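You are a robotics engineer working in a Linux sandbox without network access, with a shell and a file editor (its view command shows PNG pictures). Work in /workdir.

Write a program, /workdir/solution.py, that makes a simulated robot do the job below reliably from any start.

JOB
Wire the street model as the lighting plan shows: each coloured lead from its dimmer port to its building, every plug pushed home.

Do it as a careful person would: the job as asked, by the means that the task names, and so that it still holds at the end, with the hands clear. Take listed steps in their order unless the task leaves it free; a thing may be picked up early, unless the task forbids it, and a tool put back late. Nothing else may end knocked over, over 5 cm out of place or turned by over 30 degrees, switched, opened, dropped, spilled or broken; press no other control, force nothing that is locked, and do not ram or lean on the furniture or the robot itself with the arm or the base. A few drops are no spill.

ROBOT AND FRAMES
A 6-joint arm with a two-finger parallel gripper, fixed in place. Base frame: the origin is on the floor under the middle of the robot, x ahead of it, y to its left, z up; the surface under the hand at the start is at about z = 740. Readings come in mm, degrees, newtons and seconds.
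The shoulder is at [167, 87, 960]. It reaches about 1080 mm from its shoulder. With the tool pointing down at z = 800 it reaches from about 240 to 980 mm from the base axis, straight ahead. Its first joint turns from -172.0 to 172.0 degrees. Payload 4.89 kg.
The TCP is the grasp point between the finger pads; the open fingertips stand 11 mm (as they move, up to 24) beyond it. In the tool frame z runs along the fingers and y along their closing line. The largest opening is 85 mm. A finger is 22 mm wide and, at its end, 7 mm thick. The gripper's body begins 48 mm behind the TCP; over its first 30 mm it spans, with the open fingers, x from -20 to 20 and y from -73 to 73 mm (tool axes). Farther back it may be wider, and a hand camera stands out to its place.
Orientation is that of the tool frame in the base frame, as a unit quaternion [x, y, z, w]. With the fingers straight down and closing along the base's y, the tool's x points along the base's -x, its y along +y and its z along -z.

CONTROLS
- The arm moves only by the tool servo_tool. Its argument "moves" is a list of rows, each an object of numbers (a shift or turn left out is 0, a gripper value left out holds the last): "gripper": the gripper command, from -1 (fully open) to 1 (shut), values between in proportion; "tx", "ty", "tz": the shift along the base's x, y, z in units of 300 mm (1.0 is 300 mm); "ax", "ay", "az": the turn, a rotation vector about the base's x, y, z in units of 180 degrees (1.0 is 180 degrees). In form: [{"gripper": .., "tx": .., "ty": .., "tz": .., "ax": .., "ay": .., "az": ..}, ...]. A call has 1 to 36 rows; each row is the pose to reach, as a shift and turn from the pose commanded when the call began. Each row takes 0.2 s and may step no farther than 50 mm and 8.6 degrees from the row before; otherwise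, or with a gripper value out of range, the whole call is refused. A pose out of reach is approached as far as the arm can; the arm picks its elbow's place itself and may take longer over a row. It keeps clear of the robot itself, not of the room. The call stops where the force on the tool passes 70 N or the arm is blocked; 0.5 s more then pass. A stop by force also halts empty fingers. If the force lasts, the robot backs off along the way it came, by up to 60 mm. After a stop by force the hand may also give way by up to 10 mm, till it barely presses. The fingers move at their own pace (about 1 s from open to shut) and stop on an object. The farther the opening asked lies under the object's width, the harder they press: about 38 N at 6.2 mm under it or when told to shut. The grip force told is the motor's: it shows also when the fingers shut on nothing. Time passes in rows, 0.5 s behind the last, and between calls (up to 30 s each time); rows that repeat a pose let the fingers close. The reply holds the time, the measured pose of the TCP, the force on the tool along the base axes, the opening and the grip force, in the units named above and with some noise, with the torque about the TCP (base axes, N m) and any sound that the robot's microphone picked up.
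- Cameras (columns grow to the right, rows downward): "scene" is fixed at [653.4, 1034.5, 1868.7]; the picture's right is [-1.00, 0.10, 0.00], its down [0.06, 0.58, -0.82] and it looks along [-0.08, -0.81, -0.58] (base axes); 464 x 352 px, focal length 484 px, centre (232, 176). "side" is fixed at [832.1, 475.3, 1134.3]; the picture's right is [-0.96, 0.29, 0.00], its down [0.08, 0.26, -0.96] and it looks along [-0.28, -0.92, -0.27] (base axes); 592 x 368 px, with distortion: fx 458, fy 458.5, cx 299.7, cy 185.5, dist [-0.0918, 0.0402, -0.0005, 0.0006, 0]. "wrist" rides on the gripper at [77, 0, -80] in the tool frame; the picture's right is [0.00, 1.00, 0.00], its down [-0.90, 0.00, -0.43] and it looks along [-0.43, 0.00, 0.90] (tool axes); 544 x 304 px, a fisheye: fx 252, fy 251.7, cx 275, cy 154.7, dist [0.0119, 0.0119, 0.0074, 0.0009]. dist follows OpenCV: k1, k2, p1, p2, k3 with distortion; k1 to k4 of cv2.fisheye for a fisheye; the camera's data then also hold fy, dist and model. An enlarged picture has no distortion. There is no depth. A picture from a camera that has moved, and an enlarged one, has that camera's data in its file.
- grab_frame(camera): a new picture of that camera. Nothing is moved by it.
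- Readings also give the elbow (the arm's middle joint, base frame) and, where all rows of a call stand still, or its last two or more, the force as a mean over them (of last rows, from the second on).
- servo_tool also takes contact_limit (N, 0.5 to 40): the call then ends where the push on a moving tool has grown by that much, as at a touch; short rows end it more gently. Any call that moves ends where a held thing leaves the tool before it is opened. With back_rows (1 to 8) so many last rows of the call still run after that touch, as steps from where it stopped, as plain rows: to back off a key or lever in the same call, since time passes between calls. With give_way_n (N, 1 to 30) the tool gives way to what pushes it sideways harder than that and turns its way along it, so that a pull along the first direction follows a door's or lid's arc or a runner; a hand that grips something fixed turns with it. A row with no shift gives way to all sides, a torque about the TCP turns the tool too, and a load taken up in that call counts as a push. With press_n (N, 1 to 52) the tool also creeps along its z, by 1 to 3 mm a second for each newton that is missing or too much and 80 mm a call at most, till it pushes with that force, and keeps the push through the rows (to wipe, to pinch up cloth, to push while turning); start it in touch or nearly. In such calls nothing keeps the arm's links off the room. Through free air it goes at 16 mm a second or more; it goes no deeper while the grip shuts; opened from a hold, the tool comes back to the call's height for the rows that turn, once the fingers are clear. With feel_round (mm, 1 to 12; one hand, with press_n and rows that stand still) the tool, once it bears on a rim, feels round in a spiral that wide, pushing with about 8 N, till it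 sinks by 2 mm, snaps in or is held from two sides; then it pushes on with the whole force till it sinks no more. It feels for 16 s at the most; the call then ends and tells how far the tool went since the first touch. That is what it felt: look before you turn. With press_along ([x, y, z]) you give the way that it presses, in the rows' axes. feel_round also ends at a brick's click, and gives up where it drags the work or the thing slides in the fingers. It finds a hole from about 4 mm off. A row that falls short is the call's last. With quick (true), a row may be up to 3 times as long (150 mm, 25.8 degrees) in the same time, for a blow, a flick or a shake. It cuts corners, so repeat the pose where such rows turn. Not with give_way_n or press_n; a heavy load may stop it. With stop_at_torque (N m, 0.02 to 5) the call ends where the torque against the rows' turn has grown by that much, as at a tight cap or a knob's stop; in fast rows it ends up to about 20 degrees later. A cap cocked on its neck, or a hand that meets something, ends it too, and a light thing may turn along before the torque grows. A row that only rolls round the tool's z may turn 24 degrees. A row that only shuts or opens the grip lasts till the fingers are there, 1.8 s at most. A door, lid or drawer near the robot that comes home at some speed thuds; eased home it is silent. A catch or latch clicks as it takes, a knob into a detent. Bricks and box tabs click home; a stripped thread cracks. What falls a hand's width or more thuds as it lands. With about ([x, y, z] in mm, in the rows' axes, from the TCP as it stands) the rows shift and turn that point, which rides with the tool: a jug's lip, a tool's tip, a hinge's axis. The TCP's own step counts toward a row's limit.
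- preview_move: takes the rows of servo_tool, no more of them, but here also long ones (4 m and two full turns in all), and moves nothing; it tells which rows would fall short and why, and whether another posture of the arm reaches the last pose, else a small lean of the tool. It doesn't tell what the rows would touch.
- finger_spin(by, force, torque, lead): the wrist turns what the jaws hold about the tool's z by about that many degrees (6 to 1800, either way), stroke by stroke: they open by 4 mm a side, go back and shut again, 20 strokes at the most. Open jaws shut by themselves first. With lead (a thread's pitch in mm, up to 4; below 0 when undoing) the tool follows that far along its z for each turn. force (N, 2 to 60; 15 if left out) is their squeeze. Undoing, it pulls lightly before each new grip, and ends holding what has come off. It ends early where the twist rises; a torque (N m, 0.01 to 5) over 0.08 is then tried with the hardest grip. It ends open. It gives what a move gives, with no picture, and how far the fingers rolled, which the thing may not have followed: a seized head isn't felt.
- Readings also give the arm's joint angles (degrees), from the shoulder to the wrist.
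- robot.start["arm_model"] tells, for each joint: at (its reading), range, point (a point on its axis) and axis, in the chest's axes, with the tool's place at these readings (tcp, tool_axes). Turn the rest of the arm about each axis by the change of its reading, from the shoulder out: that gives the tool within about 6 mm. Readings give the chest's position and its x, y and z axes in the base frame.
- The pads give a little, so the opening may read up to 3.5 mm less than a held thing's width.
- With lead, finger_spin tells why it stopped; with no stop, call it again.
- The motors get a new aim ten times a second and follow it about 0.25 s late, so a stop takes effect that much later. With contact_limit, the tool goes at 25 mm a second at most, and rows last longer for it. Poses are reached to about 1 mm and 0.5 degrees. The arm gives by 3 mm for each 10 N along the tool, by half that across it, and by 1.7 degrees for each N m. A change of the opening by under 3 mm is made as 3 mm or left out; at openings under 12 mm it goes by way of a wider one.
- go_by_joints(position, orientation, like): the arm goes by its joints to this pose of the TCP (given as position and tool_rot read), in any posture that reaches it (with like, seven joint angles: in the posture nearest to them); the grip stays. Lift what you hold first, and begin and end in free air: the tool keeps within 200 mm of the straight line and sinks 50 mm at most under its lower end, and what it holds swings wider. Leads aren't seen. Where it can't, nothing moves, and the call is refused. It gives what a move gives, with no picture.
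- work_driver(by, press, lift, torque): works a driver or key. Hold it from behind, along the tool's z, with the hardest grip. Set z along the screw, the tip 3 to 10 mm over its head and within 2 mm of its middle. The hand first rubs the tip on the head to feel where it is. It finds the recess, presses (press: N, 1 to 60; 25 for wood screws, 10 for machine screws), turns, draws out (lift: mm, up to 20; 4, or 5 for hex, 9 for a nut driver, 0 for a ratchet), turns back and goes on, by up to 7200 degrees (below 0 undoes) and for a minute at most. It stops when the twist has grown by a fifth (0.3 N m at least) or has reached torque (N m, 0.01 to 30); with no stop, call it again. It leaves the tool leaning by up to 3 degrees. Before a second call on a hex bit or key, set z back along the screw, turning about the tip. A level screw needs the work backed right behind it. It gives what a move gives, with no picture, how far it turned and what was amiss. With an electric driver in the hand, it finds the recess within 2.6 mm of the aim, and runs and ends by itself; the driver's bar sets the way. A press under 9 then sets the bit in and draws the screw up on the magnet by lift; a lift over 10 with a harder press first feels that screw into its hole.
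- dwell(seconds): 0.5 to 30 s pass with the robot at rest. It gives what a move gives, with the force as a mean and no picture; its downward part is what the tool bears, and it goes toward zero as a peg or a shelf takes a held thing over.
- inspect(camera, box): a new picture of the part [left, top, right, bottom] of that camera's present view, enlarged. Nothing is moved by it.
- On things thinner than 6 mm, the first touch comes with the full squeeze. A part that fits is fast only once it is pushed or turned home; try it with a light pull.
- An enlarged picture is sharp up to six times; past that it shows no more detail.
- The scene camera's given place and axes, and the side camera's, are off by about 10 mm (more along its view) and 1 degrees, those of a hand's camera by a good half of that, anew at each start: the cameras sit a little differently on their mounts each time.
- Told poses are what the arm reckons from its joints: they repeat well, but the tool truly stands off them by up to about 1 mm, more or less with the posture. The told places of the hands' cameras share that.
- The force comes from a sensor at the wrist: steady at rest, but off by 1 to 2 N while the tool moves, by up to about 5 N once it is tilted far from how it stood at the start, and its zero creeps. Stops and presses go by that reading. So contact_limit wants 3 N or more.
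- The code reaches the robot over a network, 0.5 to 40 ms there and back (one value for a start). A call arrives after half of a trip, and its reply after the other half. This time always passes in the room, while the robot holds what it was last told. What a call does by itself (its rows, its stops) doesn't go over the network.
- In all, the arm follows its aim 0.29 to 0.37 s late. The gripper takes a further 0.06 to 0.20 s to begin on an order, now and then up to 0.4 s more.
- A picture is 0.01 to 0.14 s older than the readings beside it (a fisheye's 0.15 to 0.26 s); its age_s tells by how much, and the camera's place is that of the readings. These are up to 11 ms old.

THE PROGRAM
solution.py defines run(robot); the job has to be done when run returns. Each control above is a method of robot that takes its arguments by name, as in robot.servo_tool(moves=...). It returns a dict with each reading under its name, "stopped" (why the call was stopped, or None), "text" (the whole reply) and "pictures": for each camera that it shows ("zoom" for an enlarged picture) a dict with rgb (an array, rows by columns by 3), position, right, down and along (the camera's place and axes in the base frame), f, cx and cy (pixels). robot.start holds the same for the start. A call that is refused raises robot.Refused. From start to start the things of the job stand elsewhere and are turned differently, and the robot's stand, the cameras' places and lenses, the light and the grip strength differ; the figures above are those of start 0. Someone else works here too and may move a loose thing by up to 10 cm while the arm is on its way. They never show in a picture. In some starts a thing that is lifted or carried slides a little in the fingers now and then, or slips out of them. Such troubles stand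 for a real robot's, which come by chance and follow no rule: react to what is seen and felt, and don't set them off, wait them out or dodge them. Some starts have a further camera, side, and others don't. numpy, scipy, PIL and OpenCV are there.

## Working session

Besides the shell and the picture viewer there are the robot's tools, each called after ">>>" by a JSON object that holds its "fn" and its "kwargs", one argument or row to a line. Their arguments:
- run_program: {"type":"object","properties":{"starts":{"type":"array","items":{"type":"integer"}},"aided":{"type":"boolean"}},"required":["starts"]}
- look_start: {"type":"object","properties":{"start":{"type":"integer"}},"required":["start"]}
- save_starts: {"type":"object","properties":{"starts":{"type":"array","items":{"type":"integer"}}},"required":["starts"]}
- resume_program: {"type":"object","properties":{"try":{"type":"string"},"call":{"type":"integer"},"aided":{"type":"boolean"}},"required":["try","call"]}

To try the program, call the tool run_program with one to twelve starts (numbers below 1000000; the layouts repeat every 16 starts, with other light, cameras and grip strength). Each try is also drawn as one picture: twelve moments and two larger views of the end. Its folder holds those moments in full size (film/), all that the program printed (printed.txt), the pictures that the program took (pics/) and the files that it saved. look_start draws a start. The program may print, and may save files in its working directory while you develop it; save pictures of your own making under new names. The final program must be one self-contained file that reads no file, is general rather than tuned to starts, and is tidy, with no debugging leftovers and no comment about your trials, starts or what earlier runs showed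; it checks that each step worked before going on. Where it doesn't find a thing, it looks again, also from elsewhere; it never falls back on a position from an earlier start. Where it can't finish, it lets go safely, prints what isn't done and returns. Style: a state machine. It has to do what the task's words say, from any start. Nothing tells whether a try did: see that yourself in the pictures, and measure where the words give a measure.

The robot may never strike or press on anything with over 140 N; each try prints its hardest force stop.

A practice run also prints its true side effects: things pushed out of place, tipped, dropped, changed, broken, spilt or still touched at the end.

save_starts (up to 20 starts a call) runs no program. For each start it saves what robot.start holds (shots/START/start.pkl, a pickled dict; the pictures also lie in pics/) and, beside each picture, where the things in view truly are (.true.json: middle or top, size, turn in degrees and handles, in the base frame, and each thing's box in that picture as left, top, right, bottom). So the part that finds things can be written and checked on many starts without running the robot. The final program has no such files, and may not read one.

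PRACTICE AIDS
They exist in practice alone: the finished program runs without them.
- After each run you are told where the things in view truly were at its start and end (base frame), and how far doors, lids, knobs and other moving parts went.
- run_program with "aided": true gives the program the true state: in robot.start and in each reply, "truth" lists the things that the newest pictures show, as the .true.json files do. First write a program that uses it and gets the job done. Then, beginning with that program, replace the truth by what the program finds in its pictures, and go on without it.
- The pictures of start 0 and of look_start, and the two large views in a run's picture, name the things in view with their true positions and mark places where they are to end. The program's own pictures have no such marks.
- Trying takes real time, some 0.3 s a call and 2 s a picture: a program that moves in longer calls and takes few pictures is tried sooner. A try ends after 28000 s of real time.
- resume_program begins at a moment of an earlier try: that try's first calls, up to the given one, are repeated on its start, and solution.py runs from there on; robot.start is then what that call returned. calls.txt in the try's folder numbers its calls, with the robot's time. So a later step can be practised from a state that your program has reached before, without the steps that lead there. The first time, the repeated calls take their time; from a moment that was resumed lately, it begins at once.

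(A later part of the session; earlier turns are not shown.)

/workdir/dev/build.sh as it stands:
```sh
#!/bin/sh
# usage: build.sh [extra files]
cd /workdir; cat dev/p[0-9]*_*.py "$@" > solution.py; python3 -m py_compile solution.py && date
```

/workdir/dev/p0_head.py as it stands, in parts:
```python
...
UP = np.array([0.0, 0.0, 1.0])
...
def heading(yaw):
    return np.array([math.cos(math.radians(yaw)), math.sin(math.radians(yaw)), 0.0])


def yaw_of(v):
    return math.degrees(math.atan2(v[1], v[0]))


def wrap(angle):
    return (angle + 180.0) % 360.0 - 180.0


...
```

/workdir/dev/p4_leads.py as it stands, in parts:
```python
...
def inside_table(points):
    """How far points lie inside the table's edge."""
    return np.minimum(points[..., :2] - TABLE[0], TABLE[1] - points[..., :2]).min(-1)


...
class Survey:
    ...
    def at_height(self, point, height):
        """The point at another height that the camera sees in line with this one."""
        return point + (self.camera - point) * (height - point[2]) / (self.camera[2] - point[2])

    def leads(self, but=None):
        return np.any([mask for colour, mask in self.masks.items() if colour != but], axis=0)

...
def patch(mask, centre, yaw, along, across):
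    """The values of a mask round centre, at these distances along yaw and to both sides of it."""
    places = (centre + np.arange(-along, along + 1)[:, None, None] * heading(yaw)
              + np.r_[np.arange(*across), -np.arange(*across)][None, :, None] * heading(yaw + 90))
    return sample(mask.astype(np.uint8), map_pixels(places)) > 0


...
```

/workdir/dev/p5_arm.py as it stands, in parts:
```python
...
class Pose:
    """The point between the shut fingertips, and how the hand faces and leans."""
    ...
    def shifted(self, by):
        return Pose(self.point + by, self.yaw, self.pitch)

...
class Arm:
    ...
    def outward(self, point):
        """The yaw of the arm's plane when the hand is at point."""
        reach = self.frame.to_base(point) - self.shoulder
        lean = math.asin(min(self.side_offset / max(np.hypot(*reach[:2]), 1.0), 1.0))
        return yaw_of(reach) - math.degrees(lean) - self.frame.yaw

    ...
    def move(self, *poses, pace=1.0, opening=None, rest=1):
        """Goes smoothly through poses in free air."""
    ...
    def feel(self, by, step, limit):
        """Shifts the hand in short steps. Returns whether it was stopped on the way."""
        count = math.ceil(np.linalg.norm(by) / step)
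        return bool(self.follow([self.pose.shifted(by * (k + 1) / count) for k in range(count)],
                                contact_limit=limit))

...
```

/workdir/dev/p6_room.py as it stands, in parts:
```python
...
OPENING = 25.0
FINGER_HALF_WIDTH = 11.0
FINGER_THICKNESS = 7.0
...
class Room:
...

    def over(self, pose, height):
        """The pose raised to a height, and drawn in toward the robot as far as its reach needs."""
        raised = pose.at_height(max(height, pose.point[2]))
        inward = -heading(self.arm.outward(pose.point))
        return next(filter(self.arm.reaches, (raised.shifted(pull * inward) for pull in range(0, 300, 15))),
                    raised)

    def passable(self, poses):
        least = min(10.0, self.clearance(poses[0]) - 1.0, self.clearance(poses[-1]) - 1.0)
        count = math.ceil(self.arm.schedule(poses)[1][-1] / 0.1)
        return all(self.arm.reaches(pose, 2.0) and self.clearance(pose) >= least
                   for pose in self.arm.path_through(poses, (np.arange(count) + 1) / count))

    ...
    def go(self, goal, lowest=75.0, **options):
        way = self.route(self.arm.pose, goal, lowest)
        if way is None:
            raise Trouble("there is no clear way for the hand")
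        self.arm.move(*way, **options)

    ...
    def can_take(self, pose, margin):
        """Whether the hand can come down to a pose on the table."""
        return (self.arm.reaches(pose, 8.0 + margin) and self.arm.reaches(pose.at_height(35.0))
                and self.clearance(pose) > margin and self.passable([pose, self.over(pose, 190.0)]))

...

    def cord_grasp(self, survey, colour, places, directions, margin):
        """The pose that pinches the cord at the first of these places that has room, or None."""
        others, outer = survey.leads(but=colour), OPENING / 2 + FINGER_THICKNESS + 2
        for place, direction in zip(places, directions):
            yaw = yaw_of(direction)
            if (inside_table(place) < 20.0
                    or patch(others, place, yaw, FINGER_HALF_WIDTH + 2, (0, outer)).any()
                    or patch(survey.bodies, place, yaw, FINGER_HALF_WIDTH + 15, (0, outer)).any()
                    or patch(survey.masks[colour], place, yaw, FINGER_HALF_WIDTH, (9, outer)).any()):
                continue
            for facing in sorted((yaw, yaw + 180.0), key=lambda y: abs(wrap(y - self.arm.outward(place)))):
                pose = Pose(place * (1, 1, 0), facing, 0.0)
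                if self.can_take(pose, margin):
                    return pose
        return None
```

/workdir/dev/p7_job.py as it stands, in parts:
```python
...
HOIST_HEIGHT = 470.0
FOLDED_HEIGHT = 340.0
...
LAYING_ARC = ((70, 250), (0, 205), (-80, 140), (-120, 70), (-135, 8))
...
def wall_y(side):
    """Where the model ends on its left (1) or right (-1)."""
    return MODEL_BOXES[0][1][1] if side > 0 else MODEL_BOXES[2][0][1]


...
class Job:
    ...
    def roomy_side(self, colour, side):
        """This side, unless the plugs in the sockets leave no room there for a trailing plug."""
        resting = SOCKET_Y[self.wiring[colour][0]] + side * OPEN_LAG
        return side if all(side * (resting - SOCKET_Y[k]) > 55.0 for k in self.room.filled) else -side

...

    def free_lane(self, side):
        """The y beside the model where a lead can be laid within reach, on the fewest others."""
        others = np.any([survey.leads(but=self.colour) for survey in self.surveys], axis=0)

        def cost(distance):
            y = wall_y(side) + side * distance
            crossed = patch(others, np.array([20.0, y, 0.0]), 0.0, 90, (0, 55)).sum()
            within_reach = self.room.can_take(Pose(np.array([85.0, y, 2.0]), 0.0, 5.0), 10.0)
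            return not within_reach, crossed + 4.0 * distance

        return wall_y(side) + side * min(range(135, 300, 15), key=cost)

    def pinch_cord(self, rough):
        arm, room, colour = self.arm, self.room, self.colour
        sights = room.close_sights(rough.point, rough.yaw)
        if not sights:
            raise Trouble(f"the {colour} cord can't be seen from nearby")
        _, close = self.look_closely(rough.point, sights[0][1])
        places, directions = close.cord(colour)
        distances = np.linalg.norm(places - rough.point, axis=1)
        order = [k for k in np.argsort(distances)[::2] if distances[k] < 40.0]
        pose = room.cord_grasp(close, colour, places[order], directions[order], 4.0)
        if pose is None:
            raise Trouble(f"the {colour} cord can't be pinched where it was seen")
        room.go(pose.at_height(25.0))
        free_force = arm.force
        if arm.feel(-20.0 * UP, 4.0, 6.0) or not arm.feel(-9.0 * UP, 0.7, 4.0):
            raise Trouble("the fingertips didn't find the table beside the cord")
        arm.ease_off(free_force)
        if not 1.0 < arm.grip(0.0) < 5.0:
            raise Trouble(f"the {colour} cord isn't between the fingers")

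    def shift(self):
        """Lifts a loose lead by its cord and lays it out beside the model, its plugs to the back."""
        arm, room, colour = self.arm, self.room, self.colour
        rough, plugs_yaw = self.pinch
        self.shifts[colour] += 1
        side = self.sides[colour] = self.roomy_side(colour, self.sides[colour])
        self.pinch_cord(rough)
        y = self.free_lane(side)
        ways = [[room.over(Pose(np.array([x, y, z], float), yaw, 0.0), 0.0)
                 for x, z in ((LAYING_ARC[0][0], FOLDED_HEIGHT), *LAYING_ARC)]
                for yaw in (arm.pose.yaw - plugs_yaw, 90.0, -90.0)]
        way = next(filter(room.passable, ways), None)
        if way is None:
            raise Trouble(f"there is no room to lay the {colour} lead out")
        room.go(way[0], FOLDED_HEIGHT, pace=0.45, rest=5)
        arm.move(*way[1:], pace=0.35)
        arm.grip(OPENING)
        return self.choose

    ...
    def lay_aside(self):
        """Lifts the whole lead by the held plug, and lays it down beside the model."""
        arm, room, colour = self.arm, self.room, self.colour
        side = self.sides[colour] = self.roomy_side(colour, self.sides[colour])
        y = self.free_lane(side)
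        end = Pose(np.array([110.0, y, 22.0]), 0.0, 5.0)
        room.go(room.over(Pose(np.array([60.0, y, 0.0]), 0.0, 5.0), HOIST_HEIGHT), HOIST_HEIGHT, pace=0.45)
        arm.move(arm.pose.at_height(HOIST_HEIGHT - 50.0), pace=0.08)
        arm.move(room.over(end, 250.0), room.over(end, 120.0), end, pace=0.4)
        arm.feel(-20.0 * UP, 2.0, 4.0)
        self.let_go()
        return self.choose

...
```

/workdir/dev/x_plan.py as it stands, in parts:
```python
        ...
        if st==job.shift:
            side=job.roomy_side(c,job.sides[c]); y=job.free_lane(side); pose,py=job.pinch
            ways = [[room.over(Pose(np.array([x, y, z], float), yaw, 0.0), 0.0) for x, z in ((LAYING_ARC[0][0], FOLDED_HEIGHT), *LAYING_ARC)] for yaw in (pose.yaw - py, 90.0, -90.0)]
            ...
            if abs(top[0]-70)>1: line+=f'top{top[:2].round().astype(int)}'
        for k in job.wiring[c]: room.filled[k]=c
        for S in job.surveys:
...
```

View /workdir/v/a.png

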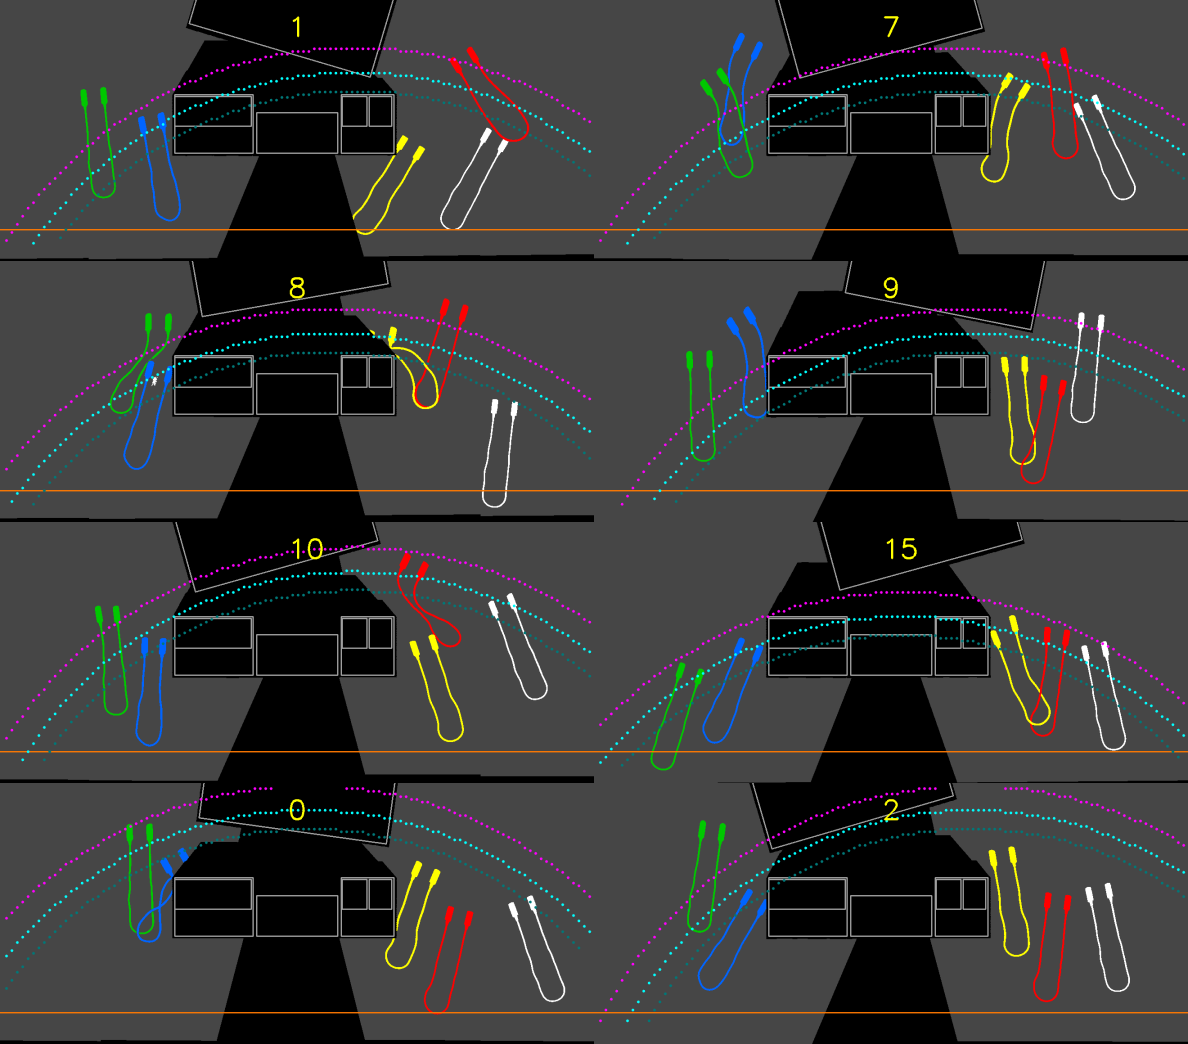

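```bash
cd /workdir && python3 - <<'E'
def rep(a,b,new):
    global s
    i=s.index(a); j=s.index(b,i) if b else len(s); s=s[:i]+new+s[j:]
s=open('dev/p6_room.py').read()
rep("    def over(self, pose, height):","    def passable",'''    def drawn_in(self, pose, yaw):
        """The pose drawn back against the direction of yaw, as far as the arm's reach needs."""
        poses = (pose.shifted(-pull * heading(yaw)) for pull in range(0, 300, 15))
        return next(filter(self.arm.reaches, poses), pose)

    def over(self, pose, height):
        """The pose raised to a height, and drawn in toward the robot if need be."""
        return self.drawn_in(pose.at_height(max(height, pose.point[2])), self.arm.outward(pose.point))

''')
rep("    def cord_grasp(",None,'''    def cord_grasp(self, survey, colour, places, directions, margin):
        """The pose that pinches the cord at the first of these places that has room, or None."""
        others, outer = survey.leads(but=colour), OPENING / 2 + FINGER_THICKNESS + 2
        for (place, direction), askew in itertools.product(zip(places, directions), (0, -20, 20, -35, 35)):
            yaw = yaw_of(direction) + askew
            if (inside_table(place) < 20.0
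                    or patch(others, place, yaw, FINGER_HALF_WIDTH + 2, (0, outer)).any()
                    or patch(survey.bodies, place, yaw, FINGER_HALF_WIDTH + 15, (0, outer)).any()
                    or patch(survey.masks[colour], place, yaw, FINGER_HALF_WIDTH, (11, outer)).any()):
                continue
            for facing in sorted((yaw, yaw + 180.0), key=lambda y: abs(wrap(y - self.arm.outward(place)))):
                pose = Pose(place * (1, 1, 0), facing, 0.0)
                if self.can_take(pose, margin):
                    return pose
        return None
''')
open('dev/p6_room.py','w').write(s)
s=open('dev/p7_job.py').read()
rep("    def free_lane(","    def pinch_cord",'''    def lane_pose(self, x, y, height, yaw=0.0):
        return self.room.drawn_in(Pose(np.array([x, y, height], float), yaw, 0.0), 0.0)

    def free_lane(self):
        """The y beside the model at which to lay the lead: within reach, and on few other leads."""
        side = self.sides[self.colour] = self.roomy_side(self.colour, self.sides[self.colour])
        others = np.any([survey.leads(but=self.colour) for survey in self.surveys], axis=0)
        x, height = LAYING_ARC[0]

        def cost(y):
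            crossed = patch(others, np.array([20.0, y, 0.0]), 0.0, 90, (0, 55)).sum()
            return crossed + 4.0 * abs(y) - 25.0 * self.lane_pose(x, y, height).point[0]

        return min(wall_y(side) + side * np.arange(120.0, 300.0, 15.0), key=cost)

''')
rep("        side = self.sides[colour] = self.roomy_side(colour, self.sides[colour])\n        self.pinch_cord","        way = next(filter",'''        y = self.free_lane()
        self.pinch_cord(rough)
        ways = [[self.lane_pose(x, y, z, yaw) for x, z in ((LAYING_ARC[0][0], FOLDED_HEIGHT), *LAYING_ARC)]
                for yaw in (arm.pose.yaw - plugs_yaw, 90.0, -90.0)]
''')
rep("        arm, room, colour = self.arm, self.room, self.colour\n        side = self.sides[colour] = self.roomy_side","        arm.feel(-20.0 * UP, 2.0, 4.0)",'''        arm, y = self.arm, self.free_lane()
        self.room.go(self.lane_pose(60.0, y, HOIST_HEIGHT), HOIST_HEIGHT, pace=0.45)
        arm.move(arm.pose.at_height(HOIST_HEIGHT - 50.0), pace=0.08)
        arm.move(*[self.lane_pose(110.0, y, height) for height in (250.0, 120.0, 22.0)], pace=0.4)
''')
open('dev/p7_job.py','w').write(s)
s=open('dev/x_plan.py').read()
rep("            side=job.roomy","        for k in job.wiring[c]",'''            was=job.sides[c]; y=job.free_lane(); pose,py=job.pinch
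            ways = [[job.lane_pose(x,y,z,yaw) for x, z in ((LAYING_ARC[0][0], FOLDED_HEIGHT), *LAYING_ARC)] for yaw in (pose.yaw - py, 90.0, -90.0)]
            ok=[int(room.passable(w)) for w in ways]
            line+=f'{pose.point[:2].round().astype(int)}->{y:.0f}{"X" if was!=job.sides[c] else ""}{"" if ok[0] else ok}'
            if ways[0][1].point[0]<69: line+=f'x{ways[0][1].point[0]:.0f}'
''')
open('dev/x_plan.py','w').write(s)
E
python3 dev/x_plan.py 16 17 18 21 22 23 24 25 26 27 28 29 30 31; dev/build.sh dev/t_debug.py
```

```text
0 [ 486. -389.]  red:pick green:shift[ 34 371]->422 white:pick yellow:shift[ -70 -216]->-335 blue:shift[ -9 345]->392 (2s)
1 [ 629. -388.]  red:shift[  32 -500]->-335 green:shift[-99 429]->407x-5 blue:shift[-150  280]->392x-5 white:pick yellow:shift[-141 -125]->-335 (2s)
2 [ 595. -281.]  red:pick green:shift[ 10 432]->392x55 yellow:shift[ -44 -283]->-335 blue:shift[-115  417]->392x55 white:pick (2s)
5 [ 488. -388.]  red:shift[  27 -368]->-335 green:shift[-11 404]->392 white:shift[ -80 -500]->-335 yellow:shift[ -87 -229]->-335 blue:shift[-94 279]->392 (3s)
6 [ 557. -461.]  red:pick green:pick yellow:shift[ -85 -293]->-335 blue:shift[-76 288]->392 white:shift[ -28 -378]->-335 (2s)
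7 [ 630. -389.]  red:shift[ -11 -396]->-335 green:shift[-51 325]->407x-5 white:shift[ -98 -531]->-335 yellow:shift[ -61 -217]->-335 blue:shift[ 19 359]->392x-5 (3s)
8 [ 593. -424.]  yellow:shift[  83 -304]->-350 green:shift[  3 399]->-350X blue:shift[-121  364]->392x40 white:pick red:shift[  17 -282]->392Xx40 (2s)
9 [ 664. -354.]  red:pick green:shift[-104  421]->557[0, 0, 0] white:shift[ -18 -420]->-380 yellow:shift[-111 -286]->-335 blue:shift[ -7 298]->557[0, 0, 0] (2s)
10 [ 593. -353.]  red:shift[  65 -350]->-395 green:shift[-88 396]->407x40 yellow:shift[-146 -349]->-335 blue:shift[-150  314]->392x55 white:shift[ -50 -543]->-335 (3s)
11 [ 488. -389.]  red:shift[ -10 -338]->-365 green:shift[-53 490]->407 yellow:shift[-113 -273]->-335 white:pick blue:shift[-102  263]->392 (2s)
12 [ 593. -424.]  red:shift[  43 -359]->-365 green:pick yellow:shift[-111 -206]->-335 blue:shift[-50 305]->392x40 white:shift[  14 -469]->-335 (3s)
13 [ 523. -352.]  red:shift[  25 -313]->-335 green:pick white:pick yellow:shift[ -30 -451]->-335 blue:shift[-47 411]->392 (2s)
14 [ 488. -389.]  red:pick green:shift[-22 398]->407 yellow:shift[-103 -360]->-335 blue:shift[-150  328]->392 white:shift[ -58 -424]->-335 (2s)
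15 [ 592. -495.]  green:pick red:shift[-135 -334]->407Xx10 yellow:shift[-108 -336]->-335 blue:shift[-148  402]->392x10 white:pick (2s)
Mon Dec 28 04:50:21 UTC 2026
```

```bash
cd /workdir && ls dev && wc -l dev/p*.py && cat dev/p0_head.py dev/p5_arm.py dev/p6_room.py
```

```text
brief.sh
build.sh
cam.py
lib.py
mont.py
old_p7_hoist.txt
p0_head.py
p1_model.py
p2_colour.py
p3_plan.py
p4_leads.py
p5_arm.py
p6_room.py
p7_job.py
t_collect.py
t_debug.py
t_hoist.py
t_tow.py
t_x.py
x_choose.py
x_fit.py
x_fit2.py
x_hand.py
x_maps.py
x_ortho.py
x_plan.py
x_show.py
x_survey.py
x_take.py
x_white.py
xlib.py
  163 dev/p0_head.py
   88 dev/p1_model.py
   40 dev/p2_colour.py
   97 dev/p3_plan.py
  199 dev/p4_leads.py
  219 dev/p5_arm.py
  164 dev/p6_room.py
  453 dev/p7_job.py
 1423 total
"""Wires the street model as its lighting plan shows.

The program is a state machine (class Job). Everything is measured with the wrist camera:
the model's sockets, which also calibrate the camera, the plan, and the leads.

Lengths are in mm, angles in degrees. Most work is done in the model's frame: the origin is
on the table under the dimmer's middle port, x points into the sockets, y to the left, z up.
"""
import copy
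import itertools
import math
from collections import Counter
from dataclasses import dataclass

import cv2
import numpy as np
from scipy import ndimage
from scipy.optimize import least_squares, linear_sum_assignment
from scipy.spatial.transform import Rotation

# The street model.
TABLE_Z = 740.0
TABLE = np.array([(-170.0, -650.0), (530.0, 650.0)])
SOCKET_Y = np.array([243.0, 185.0, 127.0, 72.0, 36.0, 0.0, -36.0, -72.0, -127.0, -185.0])
SOCKET_Z = 37.7
PORTS = (3, 4, 5, 6, 7)
BUILDINGS = (0, 1, 2, 8, 9)
DIMMER_TOP = 68.0
MODEL_BOXES = (((0, 98, 0), (130, 272, 67)), ((0, -90, 0), (90, 90, 69)),
               ((0, -215, 0), (130, -98, 67)), ((60, 102, 60), (126, 272, 135)),
               ((60, -155, 60), (126, -100, 120)), ((60, -210, 60), (126, -160, 150)))

# The leads. A plug's place is the middle of its body; its axis points to the pin.
COLOURS = ("red", "blue", "yellow", "green", "white")
PLUG_R = 7.0
BODY = 15.0
PIN = 24.5
BOOT = 25.0
BOOT_R = 3.8
CORD_R = 2.0
CORD_LENGTH = 430.0

UP = np.array([0.0, 0.0, 1.0])


def unit(v):
    return v / (np.linalg.norm(v, axis=-1, keepdims=True) + 1e-12)


def heading(yaw):
    return np.array([math.cos(math.radians(yaw)), math.sin(math.radians(yaw)), 0.0])


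def yaw_of(v):
    return math.degrees(math.atan2(v[1], v[0]))


def wrap(angle):
    return (angle + 180.0) % 360.0 - 180.0


def turn(axis, angle):
    return Rotation.from_euler(axis, angle, degrees=True).as_matrix()


def tool_axes(yaw, pitch):
    """Fingers down and leaning forward by pitch, the camera behind them, facing along yaw."""
    return turn("z", yaw) @ turn("y", -pitch) @ np.diag([-1.0, 1.0, -1.0])


def disc(radius):
    n = 2 * int(round(radius)) + 1
    return cv2.getStructuringElement(cv2.MORPH_ELLIPSE, (n, n))


class Frame:
    """An upright frame, given in the robot's base frame."""

    def __init__(self, origin, yaw):
        self.origin = np.array(origin, float)
        self.yaw = float(yaw)
        self.axes = turn("z", yaw)

    def to_base(self, points):
        return np.asarray(points, float) @ self.axes.T + self.origin

    def from_base(self, points):
        return (np.asarray(points, float) - self.origin) @ self.axes


class Solid:
    """An upright box between two corners, which are given in a frame of its own."""

    def __init__(self, low, high, frame=Frame((0, 0, 0), 0)):
        self.low, self.high, self.frame = np.array(low, float), np.array(high, float), frame

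    def corners(self, margin=0.0):
        return self.frame.to_base(list(itertools.product(*zip(self.low - margin, self.high + margin))))

    def distance(self, points):
        local = self.frame.from_base(points)
        return np.linalg.norm(np.maximum(np.maximum(self.low - local, local - self.high), 0), axis=-1)


class View:
    """A picture with its camera."""

    def __init__(self, data):
        self.rgb = np.ascontiguousarray(data["rgb"])
        self.place = np.array(data["position"], float)
        self.axes = Rotation.from_matrix([data["right"], data["down"], data["along"]]).as_matrix()
        self.focal = np.array([data["f"], data.get("fy", data["f"])], float)
        self.centre = np.array([data["cx"], data["cy"]], float)
        self.fisheye = np.array(data["dist"], float) if data.get("model") == "fisheye" else None
        self.size = np.array(self.rgb.shape[1::-1])

    def corrected(self, mount):
        """The same picture from a camera that sits off its told place by mount (shift, turn)."""
        view = copy.copy(self)
        view.place = self.place + mount[:3] @ self.axes
        view.axes = Rotation.from_rotvec(mount[3:], degrees=True).as_matrix().T @ self.axes
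        return view

    def seen_in(self, frame):
        view = copy.copy(self)
        view.place = frame.from_base(self.place)
        view.axes = self.axes @ frame.axes
        return view

    def project(self, points):
        q = (np.asarray(points, float) - self.place) @ self.axes.T
        if self.fisheye is None:
            flat = q[..., :2] / np.maximum(q[..., 2:], 1e-3)
        else:
            radius = np.hypot(q[..., 0], q[..., 1]) + 1e-9
            angle = np.arctan2(radius, q[..., 2])
            bent = angle * np.polyval([*self.fisheye[::-1], 1.0], angle ** 2)
            flat = q[..., :2] * (bent / radius)[..., None]
        return self.centre + self.focal * flat

    def ray(self, pixels):
        """Directions through pixels of an enlarged (undistorted) picture."""
        flat = (np.asarray(pixels, float) - self.centre) / self.focal
        return unit(np.concatenate([flat, np.ones_like(flat[..., :1])], -1) @ self.axes)

    def shows(self, points, margin=2):
        pixels = self.project(points)
        return np.all((pixels > margin) & (pixels < self.size - margin), axis=-1)

    def sample(self, points, image=None):
        return sample(self.rgb if image is None else image, self.project(points))


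def sample(image, pixels):
    pixels = np.clip(pixels - 0.5, -1e4, 1e4).astype(np.float32)
    return cv2.remap(image, pixels[..., 0], pixels[..., 1], cv2.INTER_LINEAR,
                     borderMode=cv2.BORDER_REPLICATE)


def plane(corner, across, down, columns, rows):
    """The points of a grid: picture columns step by across, rows by down."""
    return (np.asarray(corner, float) + np.arange(columns)[None, :, None] * np.asarray(across)
            + np.arange(rows)[:, None, None] * np.asarray(down))


# ---------------------------------------------------------------- the arm

TIP = 23.5
CAMERA_AT = np.array([77.0, 0.0, -80.0 - TIP])
CLEAR_SIGHT = 16.0
GIVE_PER_N = 0.3


class Trouble(Exception):
    """A step didn't work."""


@dataclass(frozen=True)
class Pose:
    """The point between the shut fingertips, and how the hand faces and leans."""
    point: np.ndarray
    yaw: float
    pitch: float

    @property
    def axes(self):
        return tool_axes(self.yaw, self.pitch)

    @property
    def vector(self):
        return np.r_[self.point, self.yaw, self.pitch]

    def shifted(self, by):
        return Pose(self.point + by, self.yaw, self.pitch)

    def at_height(self, z):
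        return self.shifted((z - self.point[2]) * UP)


def sight_pose(target, distance, yaw, tilt):
    """The pose that sees target from a distance, looking along yaw and tilt off the vertical."""
    sight = heading(yaw) * math.sin(math.radians(tilt)) - UP * math.cos(math.radians(tilt))
    pitch = tilt - CLEAR_SIGHT
    return Pose(target - distance * sight - tool_axes(yaw, pitch) @ CAMERA_AT, yaw, pitch)


class Arm:
    """Moves the hand and takes pictures, all in the frame that it is given."""

    def __init__(self, robot):
        self.robot = robot
        self.frame = Frame((0.0, 0.0, TABLE_Z), 0.0)
        self.mount = np.zeros(6)
        self.reading = robot.start
        self.aim_tcp, self.aim_axes = self.measured_tool()
        model = robot.start["arm_model"]
        points = np.array(model["point"], float)
        sideways = np.array(model["axis"][1], float)
        flat = points - np.outer(points @ sideways, sideways)
        self.shoulder = np.array(robot.start["chest position"], float) + points[0]
        self.side_offset = float((points[5] - points[0]) @ sideways)
        self.span = np.linalg.norm(flat[3] - flat[1]) + np.linalg.norm(flat[4] - flat[3])
        self.wrist_link, self.hand_length = abs(np.array(model["axis"])[5:] @ (model["tcp"] - points[5]))
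        self.wrist_lens = View(robot.start["pictures"]["wrist"])

    def measured_tool(self):
        return (np.array(self.reading["position"], float),
                Rotation.from_quat(self.reading["tool_rot"]).as_matrix())

    def as_pose(self, tcp, axes):
        point = self.frame.from_base(tcp + TIP * axes[:, 2])
        axes = self.frame.axes.T @ axes
        yaw = self.unwound(point, yaw_of(axes[:, 1]) - 90.0)
        return Pose(point, yaw, math.degrees(math.atan2(axes[:, 2] @ heading(yaw), -axes[2, 2])))

    def as_tool(self, pose):
        axes = self.frame.axes @ pose.axes
        return self.frame.to_base(pose.point) - TIP * axes[:, 2], axes

    @property
    def pose(self):
        """The pose that was last asked for."""
        return self.as_pose(self.aim_tcp, self.aim_axes)

    @property
    def measured(self):
        return self.as_pose(*self.measured_tool())

    @property
    def gap(self):
        return self.reading["finger_gap"]

    @property
    def force(self):
        return np.array(self.reading["wrist_force"]) @ self.frame.axes

    def outward(self, point):
        """The yaw of the arm's plane when the hand is at point."""
        reach = self.frame.to_base(point) - self.shoulder
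        lean = math.asin(min(self.side_offset / max(np.hypot(*reach[:2]), 1.0), 1.0))
        return yaw_of(reach) - math.degrees(lean) - self.frame.yaw

    def unwound(self, point, yaw):
        """The same yaw, counted as the last joint has it."""
        return self.outward(point) + wrap(yaw - self.outward(point))

    def reaches(self, pose, spare=12.0):
        tcp, axes = self.as_tool(pose)
        wrist = tcp - self.hand_length * axes[:, 2]
        outward = self.outward(self.frame.from_base(wrist))
        sideways = heading(outward + self.frame.yaw + 90.0)
        link = unit(np.cross(axes[:, 2], sideways))
        stretch = np.linalg.norm(wrist - self.side_offset * sideways - self.wrist_link * link
                                 - self.shoulder)
        return (230.0 < stretch < self.span - spare and np.hypot(*tcp[:2]) > 300.0
                and abs(wrap(pose.yaw - outward)) < 162.0 and abs(outward + self.frame.yaw) < 103.0)

    def path_through(self, poses, times):
        """The poses at these times (0 to 1) on the straight ways from each pose to the next."""
        knots, stamps = self.schedule(poses)
        rows = [np.interp(np.asarray(times) * stamps[-1], stamps, column) for column in knots.T]
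        return [Pose(row[:3], row[3], row[4]) for row in np.transpose(rows)]

    def schedule(self, poses):
        """The poses as vectors, and the seconds after which each is reached at full speed."""
        knots = np.array([Pose(p.point, self.unwound(p.point, p.yaw), p.pitch).vector for p in poses])
        steps = np.diff(knots, axis=0)
        times = np.maximum(np.linalg.norm(steps[:, :3], axis=1) / 200.0,
                           np.hypot(steps[:, 3], steps[:, 4]) / 36.0)
        return knots, np.r_[0.0, np.cumsum(times + 1e-6)]

    def move(self, *poses, pace=1.0, opening=None, rest=1):
        """Goes smoothly through poses in free air."""
        poses = (self.pose, *poses)
        duration = self.schedule(poses)[1][-1] / pace
        calls = math.ceil(duration / 5.4)
        count = math.ceil(duration / calls / 0.2)
        speeds = np.convolve(np.ones(count), np.ones(min(5, count)))
        for part in range(calls):
            path = self.path_through(poses, (part + np.cumsum(speeds) / speeds.sum()) / calls)
            stopped = self.follow(path + path[-1:] * (rest if part == calls - 1 else 0), opening)
            if stopped:
                raise Trouble(f"the arm was stopped: {stopped}")
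        if np.linalg.norm(self.measured_tool()[0] - self.aim_tcp) > 2.5:
            self.aim_tcp, self.aim_axes = self.measured_tool()
            self.follow([poses[-1]] * (rest + 1))

    def move_exactly(self, pose):
        """Goes to pose, and then makes up for what the joints fell short."""
        self.move(pose, pace=0.5)
        self.follow([self.pose.shifted(pose.point - self.measured.point)] * 2)

    def feel(self, by, step, limit):
        """Shifts the hand in short steps. Returns whether it was stopped on the way."""
        count = math.ceil(np.linalg.norm(by) / step)
        return bool(self.follow([self.pose.shifted(by * (k + 1) / count) for k in range(count)],
                                contact_limit=limit))

    def ease_off(self, free_force):
        """Gives way until the hand feels no more force than it did in free air."""
        for _ in range(4):
            load = self.force - free_force
            if np.linalg.norm(load) < 2.5:
                break
            self.follow([self.pose.shifted(GIVE_PER_N * load * (1.0, 0.5, 1.0))] * 2)
        self.aim_tcp, self.aim_axes = self.measured_tool()

    def rows(self, path):
        rows = []
        for tcp, axes in map(self.as_tool, path):
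            shift = (tcp - self.aim_tcp) / 300.0
            twist = Rotation.from_matrix(axes @ self.aim_axes.T).as_rotvec() / math.pi
            rows.append(dict(zip(("tx", "ty", "tz", "ax", "ay", "az"), map(float, [*shift, *twist]))))
        return rows

    def follow(self, path, opening=None, **options):
        """One call of the servo. Returns why it ended early or fell short, or None."""
        rows = self.rows(path)
        if opening is not None:
            rows[0]["gripper"] = self.grip_command(opening)
        self.reading = self.robot.servo_tool(moves=rows, **options)
        stopped = self.reading["stopped"] or ("out of reach" if "out of reach" in self.reading["text"] else None)
        self.aim_tcp, self.aim_axes = self.measured_tool() if stopped else self.as_tool(path[-1])
        return stopped

    def heard_snap(self):
        return "snap" in self.reading["text"] or "click" in self.reading["text"]

    @staticmethod
    def grip_command(opening):
        return float(np.clip(1.0 - opening / 42.5, -1.0, 1.0))

    def grip(self, opening):
        self.reading = self.robot.servo_tool(moves=[{"gripper": self.grip_command(opening)}])
        return self.gap

    def told_view(self, box):
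        return View(self.robot.inspect(camera="wrist", box=[int(round(b)) for b in box])["pictures"]["zoom"])

    def placed(self, view):
        """A view as the robot told it, brought to where the camera truly was."""
        return view.corrected(self.mount).seen_in(self.frame)

    def wide_view(self):
        return View(self.robot.grab_frame(camera="wrist")["pictures"]["wrist"])

    def lens(self):
        """The wrist camera's whole view as it stands, without a new picture."""
        tcp, axes = self.measured_tool()
        start_axes = Rotation.from_quat(self.robot.start["tool_rot"]).as_matrix()
        view = copy.copy(self.wrist_lens)
        view.place = tcp + axes @ start_axes.T @ (view.place - self.robot.start["position"])
        view.axes = view.axes @ start_axes @ axes.T
        return self.placed(view)

    def picture_of(self, points):
        """An enlarged picture that takes in these points."""
        lens = self.lens()
        pixels = lens.project(points).reshape(-1, 2)
        low = np.clip(pixels.min(0), 0, lens.size - 50)
        high = np.clip(pixels.max(0), low + 50, lens.size)
        return self.placed(self.told_view([*low, *high]))


# ---------------------------------------------------------------- room for the hand

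OPENING = 25.0
FINGER_HALF_WIDTH = 11.0
FINGER_THICKNESS = 7.0
GRIP_BEHIND = 3.0


def hand_outline():
    """Points on the slightly open gripper and its camera, in tool axes from the fingertips."""
    half = OPENING / 2
    levels = np.array([(0, 11, half + 7), (37, 11, half + 14), (48, 20, half + 31), (92, 20, 66),
                       (112, 20, 66)])
    square = np.array([(u, v) for u in np.linspace(-1, 1, 5) for v in np.linspace(-1, 1, 9)
                       if max(abs(u), abs(v)) == 1])
    ring = np.array([heading(angle)[:2] for angle in range(0, 360, 24)])
    slices = [(square * [np.interp(h, levels[:, 0], levels[:, k]) for k in (1, 2)], h)
              for h in range(0, 113, 8)]
    slices += [(ring * (42 if h < 230 else 62), h) for h in range(95, 300, 15)]
    slices += [(square * (24, 24) + CAMERA_AT[:2], -CAMERA_AT[2] + h) for h in (-14, 5, 24)]
    return np.vstack([np.c_[outline, np.full(len(outline), -h)] for outline, h in slices])


HAND = hand_outline()


@dataclass(frozen=True)
class Hold:
    """Where a plug sits in the hand (tool axes), and the pitch that makes it level."""
    offset: np.ndarray
    pitch: float

    @staticmethod
    def of(plug, pose):
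        offset = (plug.centre - pose.point) @ pose.axes * (1.0, 0.0, 1.0)
        return Hold(offset, pose.pitch - math.degrees(math.asin(plug.axis[2])))

    def pose_for(self, centre, yaw=0.0):
        return Pose(centre - tool_axes(yaw, self.pitch) @ self.offset, yaw, self.pitch)

    def centre(self, pose):
        return pose.point + pose.axes @ self.offset


def plug_pose(plug, pitch, floor=1.2):
    """The pose that takes a plug by its body, as deep in the fingers as the floor allows."""
    grip = plug.centre - GRIP_BEHIND * plug.axis
    fingers = tool_axes(yaw_of(plug.axis), pitch)[:, 2]
    lowest = floor + FINGER_HALF_WIDTH * abs(math.sin(math.radians(pitch)))
    depth = min((grip[2] - lowest) / -fingers[2], PLUG_R)
    return Pose(grip + depth * fingers, yaw_of(plug.axis), pitch)


class Room:
    """What the hand has to keep clear of, and the poses and ways that do so."""

    def __init__(self, arm):
        self.arm = arm
        self.model = [Solid(*box) for box in MODEL_BOXES]
        self.card = Solid((135, -400, 0), (450, 400, 270))
        self.filled = {}

    @property
    def solids(self):
        plugs = [Solid((-BODY - BOOT, SOCKET_Y[k] - PLUG_R, SOCKET_Z - PLUG_R),
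                       (0, SOCKET_Y[k] + PLUG_R, SOCKET_Z + PLUG_R)) for k in self.filled]
        return [*self.model, *plugs, self.card]

    def clearance(self, pose):
        """The hand's distance from the nearest thing; the loose card is given a wider berth."""
        points = pose.point + HAND @ pose.axes.T
        return min(solid.distance(points).min() - 15.0 * (solid is self.card) for solid in self.solids)

    def drawn_in(self, pose, yaw):
        """The pose drawn back against the direction of yaw, as far as the arm's reach needs."""
        poses = (pose.shifted(-pull * heading(yaw)) for pull in range(0, 300, 15))
        return next(filter(self.arm.reaches, poses), pose)

    def over(self, pose, height):
        """The pose raised to a height, and drawn in toward the robot if need be."""
        return self.drawn_in(pose.at_height(max(height, pose.point[2])), self.arm.outward(pose.point))

    def passable(self, poses):
        least = min(10.0, self.clearance(poses[0]) - 1.0, self.clearance(poses[-1]) - 1.0)
        count = math.ceil(self.arm.schedule(poses)[1][-1] / 0.1)
        return all(self.arm.reaches(pose, 2.0) and self.clearance(pose) >= least
                   for pose in self.arm.path_through(poses, (np.arange(count) + 1) / count))

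    def route(self, start, goal, lowest=75.0):
        """The poses of a clear way from start to goal, or None."""
        for height in (lowest, 190.0, 300.0):
            for first, second in ((height, height), (height, lowest), (lowest, height)):
                way = [self.over(start, first), self.over(goal, second), goal]
                if self.passable([start, *way]):
                    return way
        return None

    def go(self, goal, lowest=75.0, **options):
        way = self.route(self.arm.pose, goal, lowest)
        if way is None:
            raise Trouble("there is no clear way for the hand")
        self.arm.move(*way, **options)

    def close_sights(self, point, yaw):
        """The poses that see a point from nearby, with their costs, the cheapest first."""
        options = [(abs(turned) + tilt, sight_pose(point, distance, yaw + turned, tilt))
                   for turned in (0, -35, 35, -70, 70) for tilt, distance in ((22, 200), (36, 230))]
        return [(cost, pose) for cost, pose in options
                if self.arm.reaches(pose) and self.clearance(pose) > 10.0]

    def sight_pair(self, point, yaw):
        """Two poses that see a point from nearby, from either side of yaw if they can; or None."""
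        options = self.close_sights(point, yaw)

        def baseline(pair):
            first, second = (pose.point + pose.axes @ CAMERA_AT for _, pose in pair)
            return abs((first - second) @ heading(yaw + 90))

        pairs = [pair for pair in itertools.combinations(options, 2) if baseline(pair) > 35.0]
        if not pairs:
            return None
        best = max(pairs, key=lambda pair: min(baseline(pair), 80.0) - 0.2 * (pair[0][0] + pair[1][0]))
        return [pose for _, pose in best]

    def can_take(self, pose, margin):
        """Whether the hand can come down to a pose on the table."""
        return (self.arm.reaches(pose, 8.0 + margin) and self.arm.reaches(pose.at_height(35.0))
                and self.clearance(pose) > margin and self.passable([pose, self.over(pose, 190.0)]))

    def plug_grasp(self, survey, colour, plug, margin):
        """The pose that takes a plug, or None if the fingers or the hand have no room there.

        Where cords lie beside the plug, the fingertips stay above them.
        """
        place = survey.at_height(plug.centre - GRIP_BEHIND * plug.axis, MAP[0, 0, 2])
        yaw, tilt = yaw_of(plug.axis), math.degrees(math.asin(plug.axis[2]))
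        beside = (PLUG_R + 5, OPENING / 2 + FINGER_THICKNESS + 1)
        covered = patch(survey.leads(but=colour), place, yaw, BODY - 2, (0, 4)).sum() > 10
        if covered or patch(survey.bodies, place, yaw, FINGER_HALF_WIDTH, beside).sum() > 20:
            return None
        if (patch(survey.leads(but=colour), place, yaw, FINGER_HALF_WIDTH + 1, (0, beside[1])).sum() > 8
                or patch(survey.masks[colour], place, yaw, FINGER_HALF_WIDTH, beside).sum() > 25):
            poses = [plug_pose(plug, np.clip(0.0, tilt - 5.0, tilt + 25.0), 2 * CORD_R + 0.4)]
        else:
            poses = [plug_pose(plug, np.clip(lean, tilt - 5.0, tilt + 25.0)) for lean in (5.0, 0.0, 14.0)]
        return next((pose for pose in poses if self.can_take(pose, margin)), None)

    def cord_grasp(self, survey, colour, places, directions, margin):
        """The pose that pinches the cord at the first of these places that has room, or None."""
        others, outer = survey.leads(but=colour), OPENING / 2 + FINGER_THICKNESS + 2
        for (place, direction), askew in itertools.product(zip(places, directions), (0, -20, 20, -35, 35)):
            yaw = yaw_of(direction) + askew
            if (inside_table(place) < 20.0
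                    or patch(others, place, yaw, FINGER_HALF_WIDTH + 2, (0, outer)).any()
                    or patch(survey.bodies, place, yaw, FINGER_HALF_WIDTH + 15, (0, outer)).any()
                    or patch(survey.masks[colour], place, yaw, FINGER_HALF_WIDTH, (11, outer)).any()):
                continue
            for facing in sorted((yaw, yaw + 180.0), key=lambda y: abs(wrap(y - self.arm.outward(place)))):
                pose = Pose(place * (1, 1, 0), facing, 0.0)
                if self.can_take(pose, margin):
                    return pose
        return None
```

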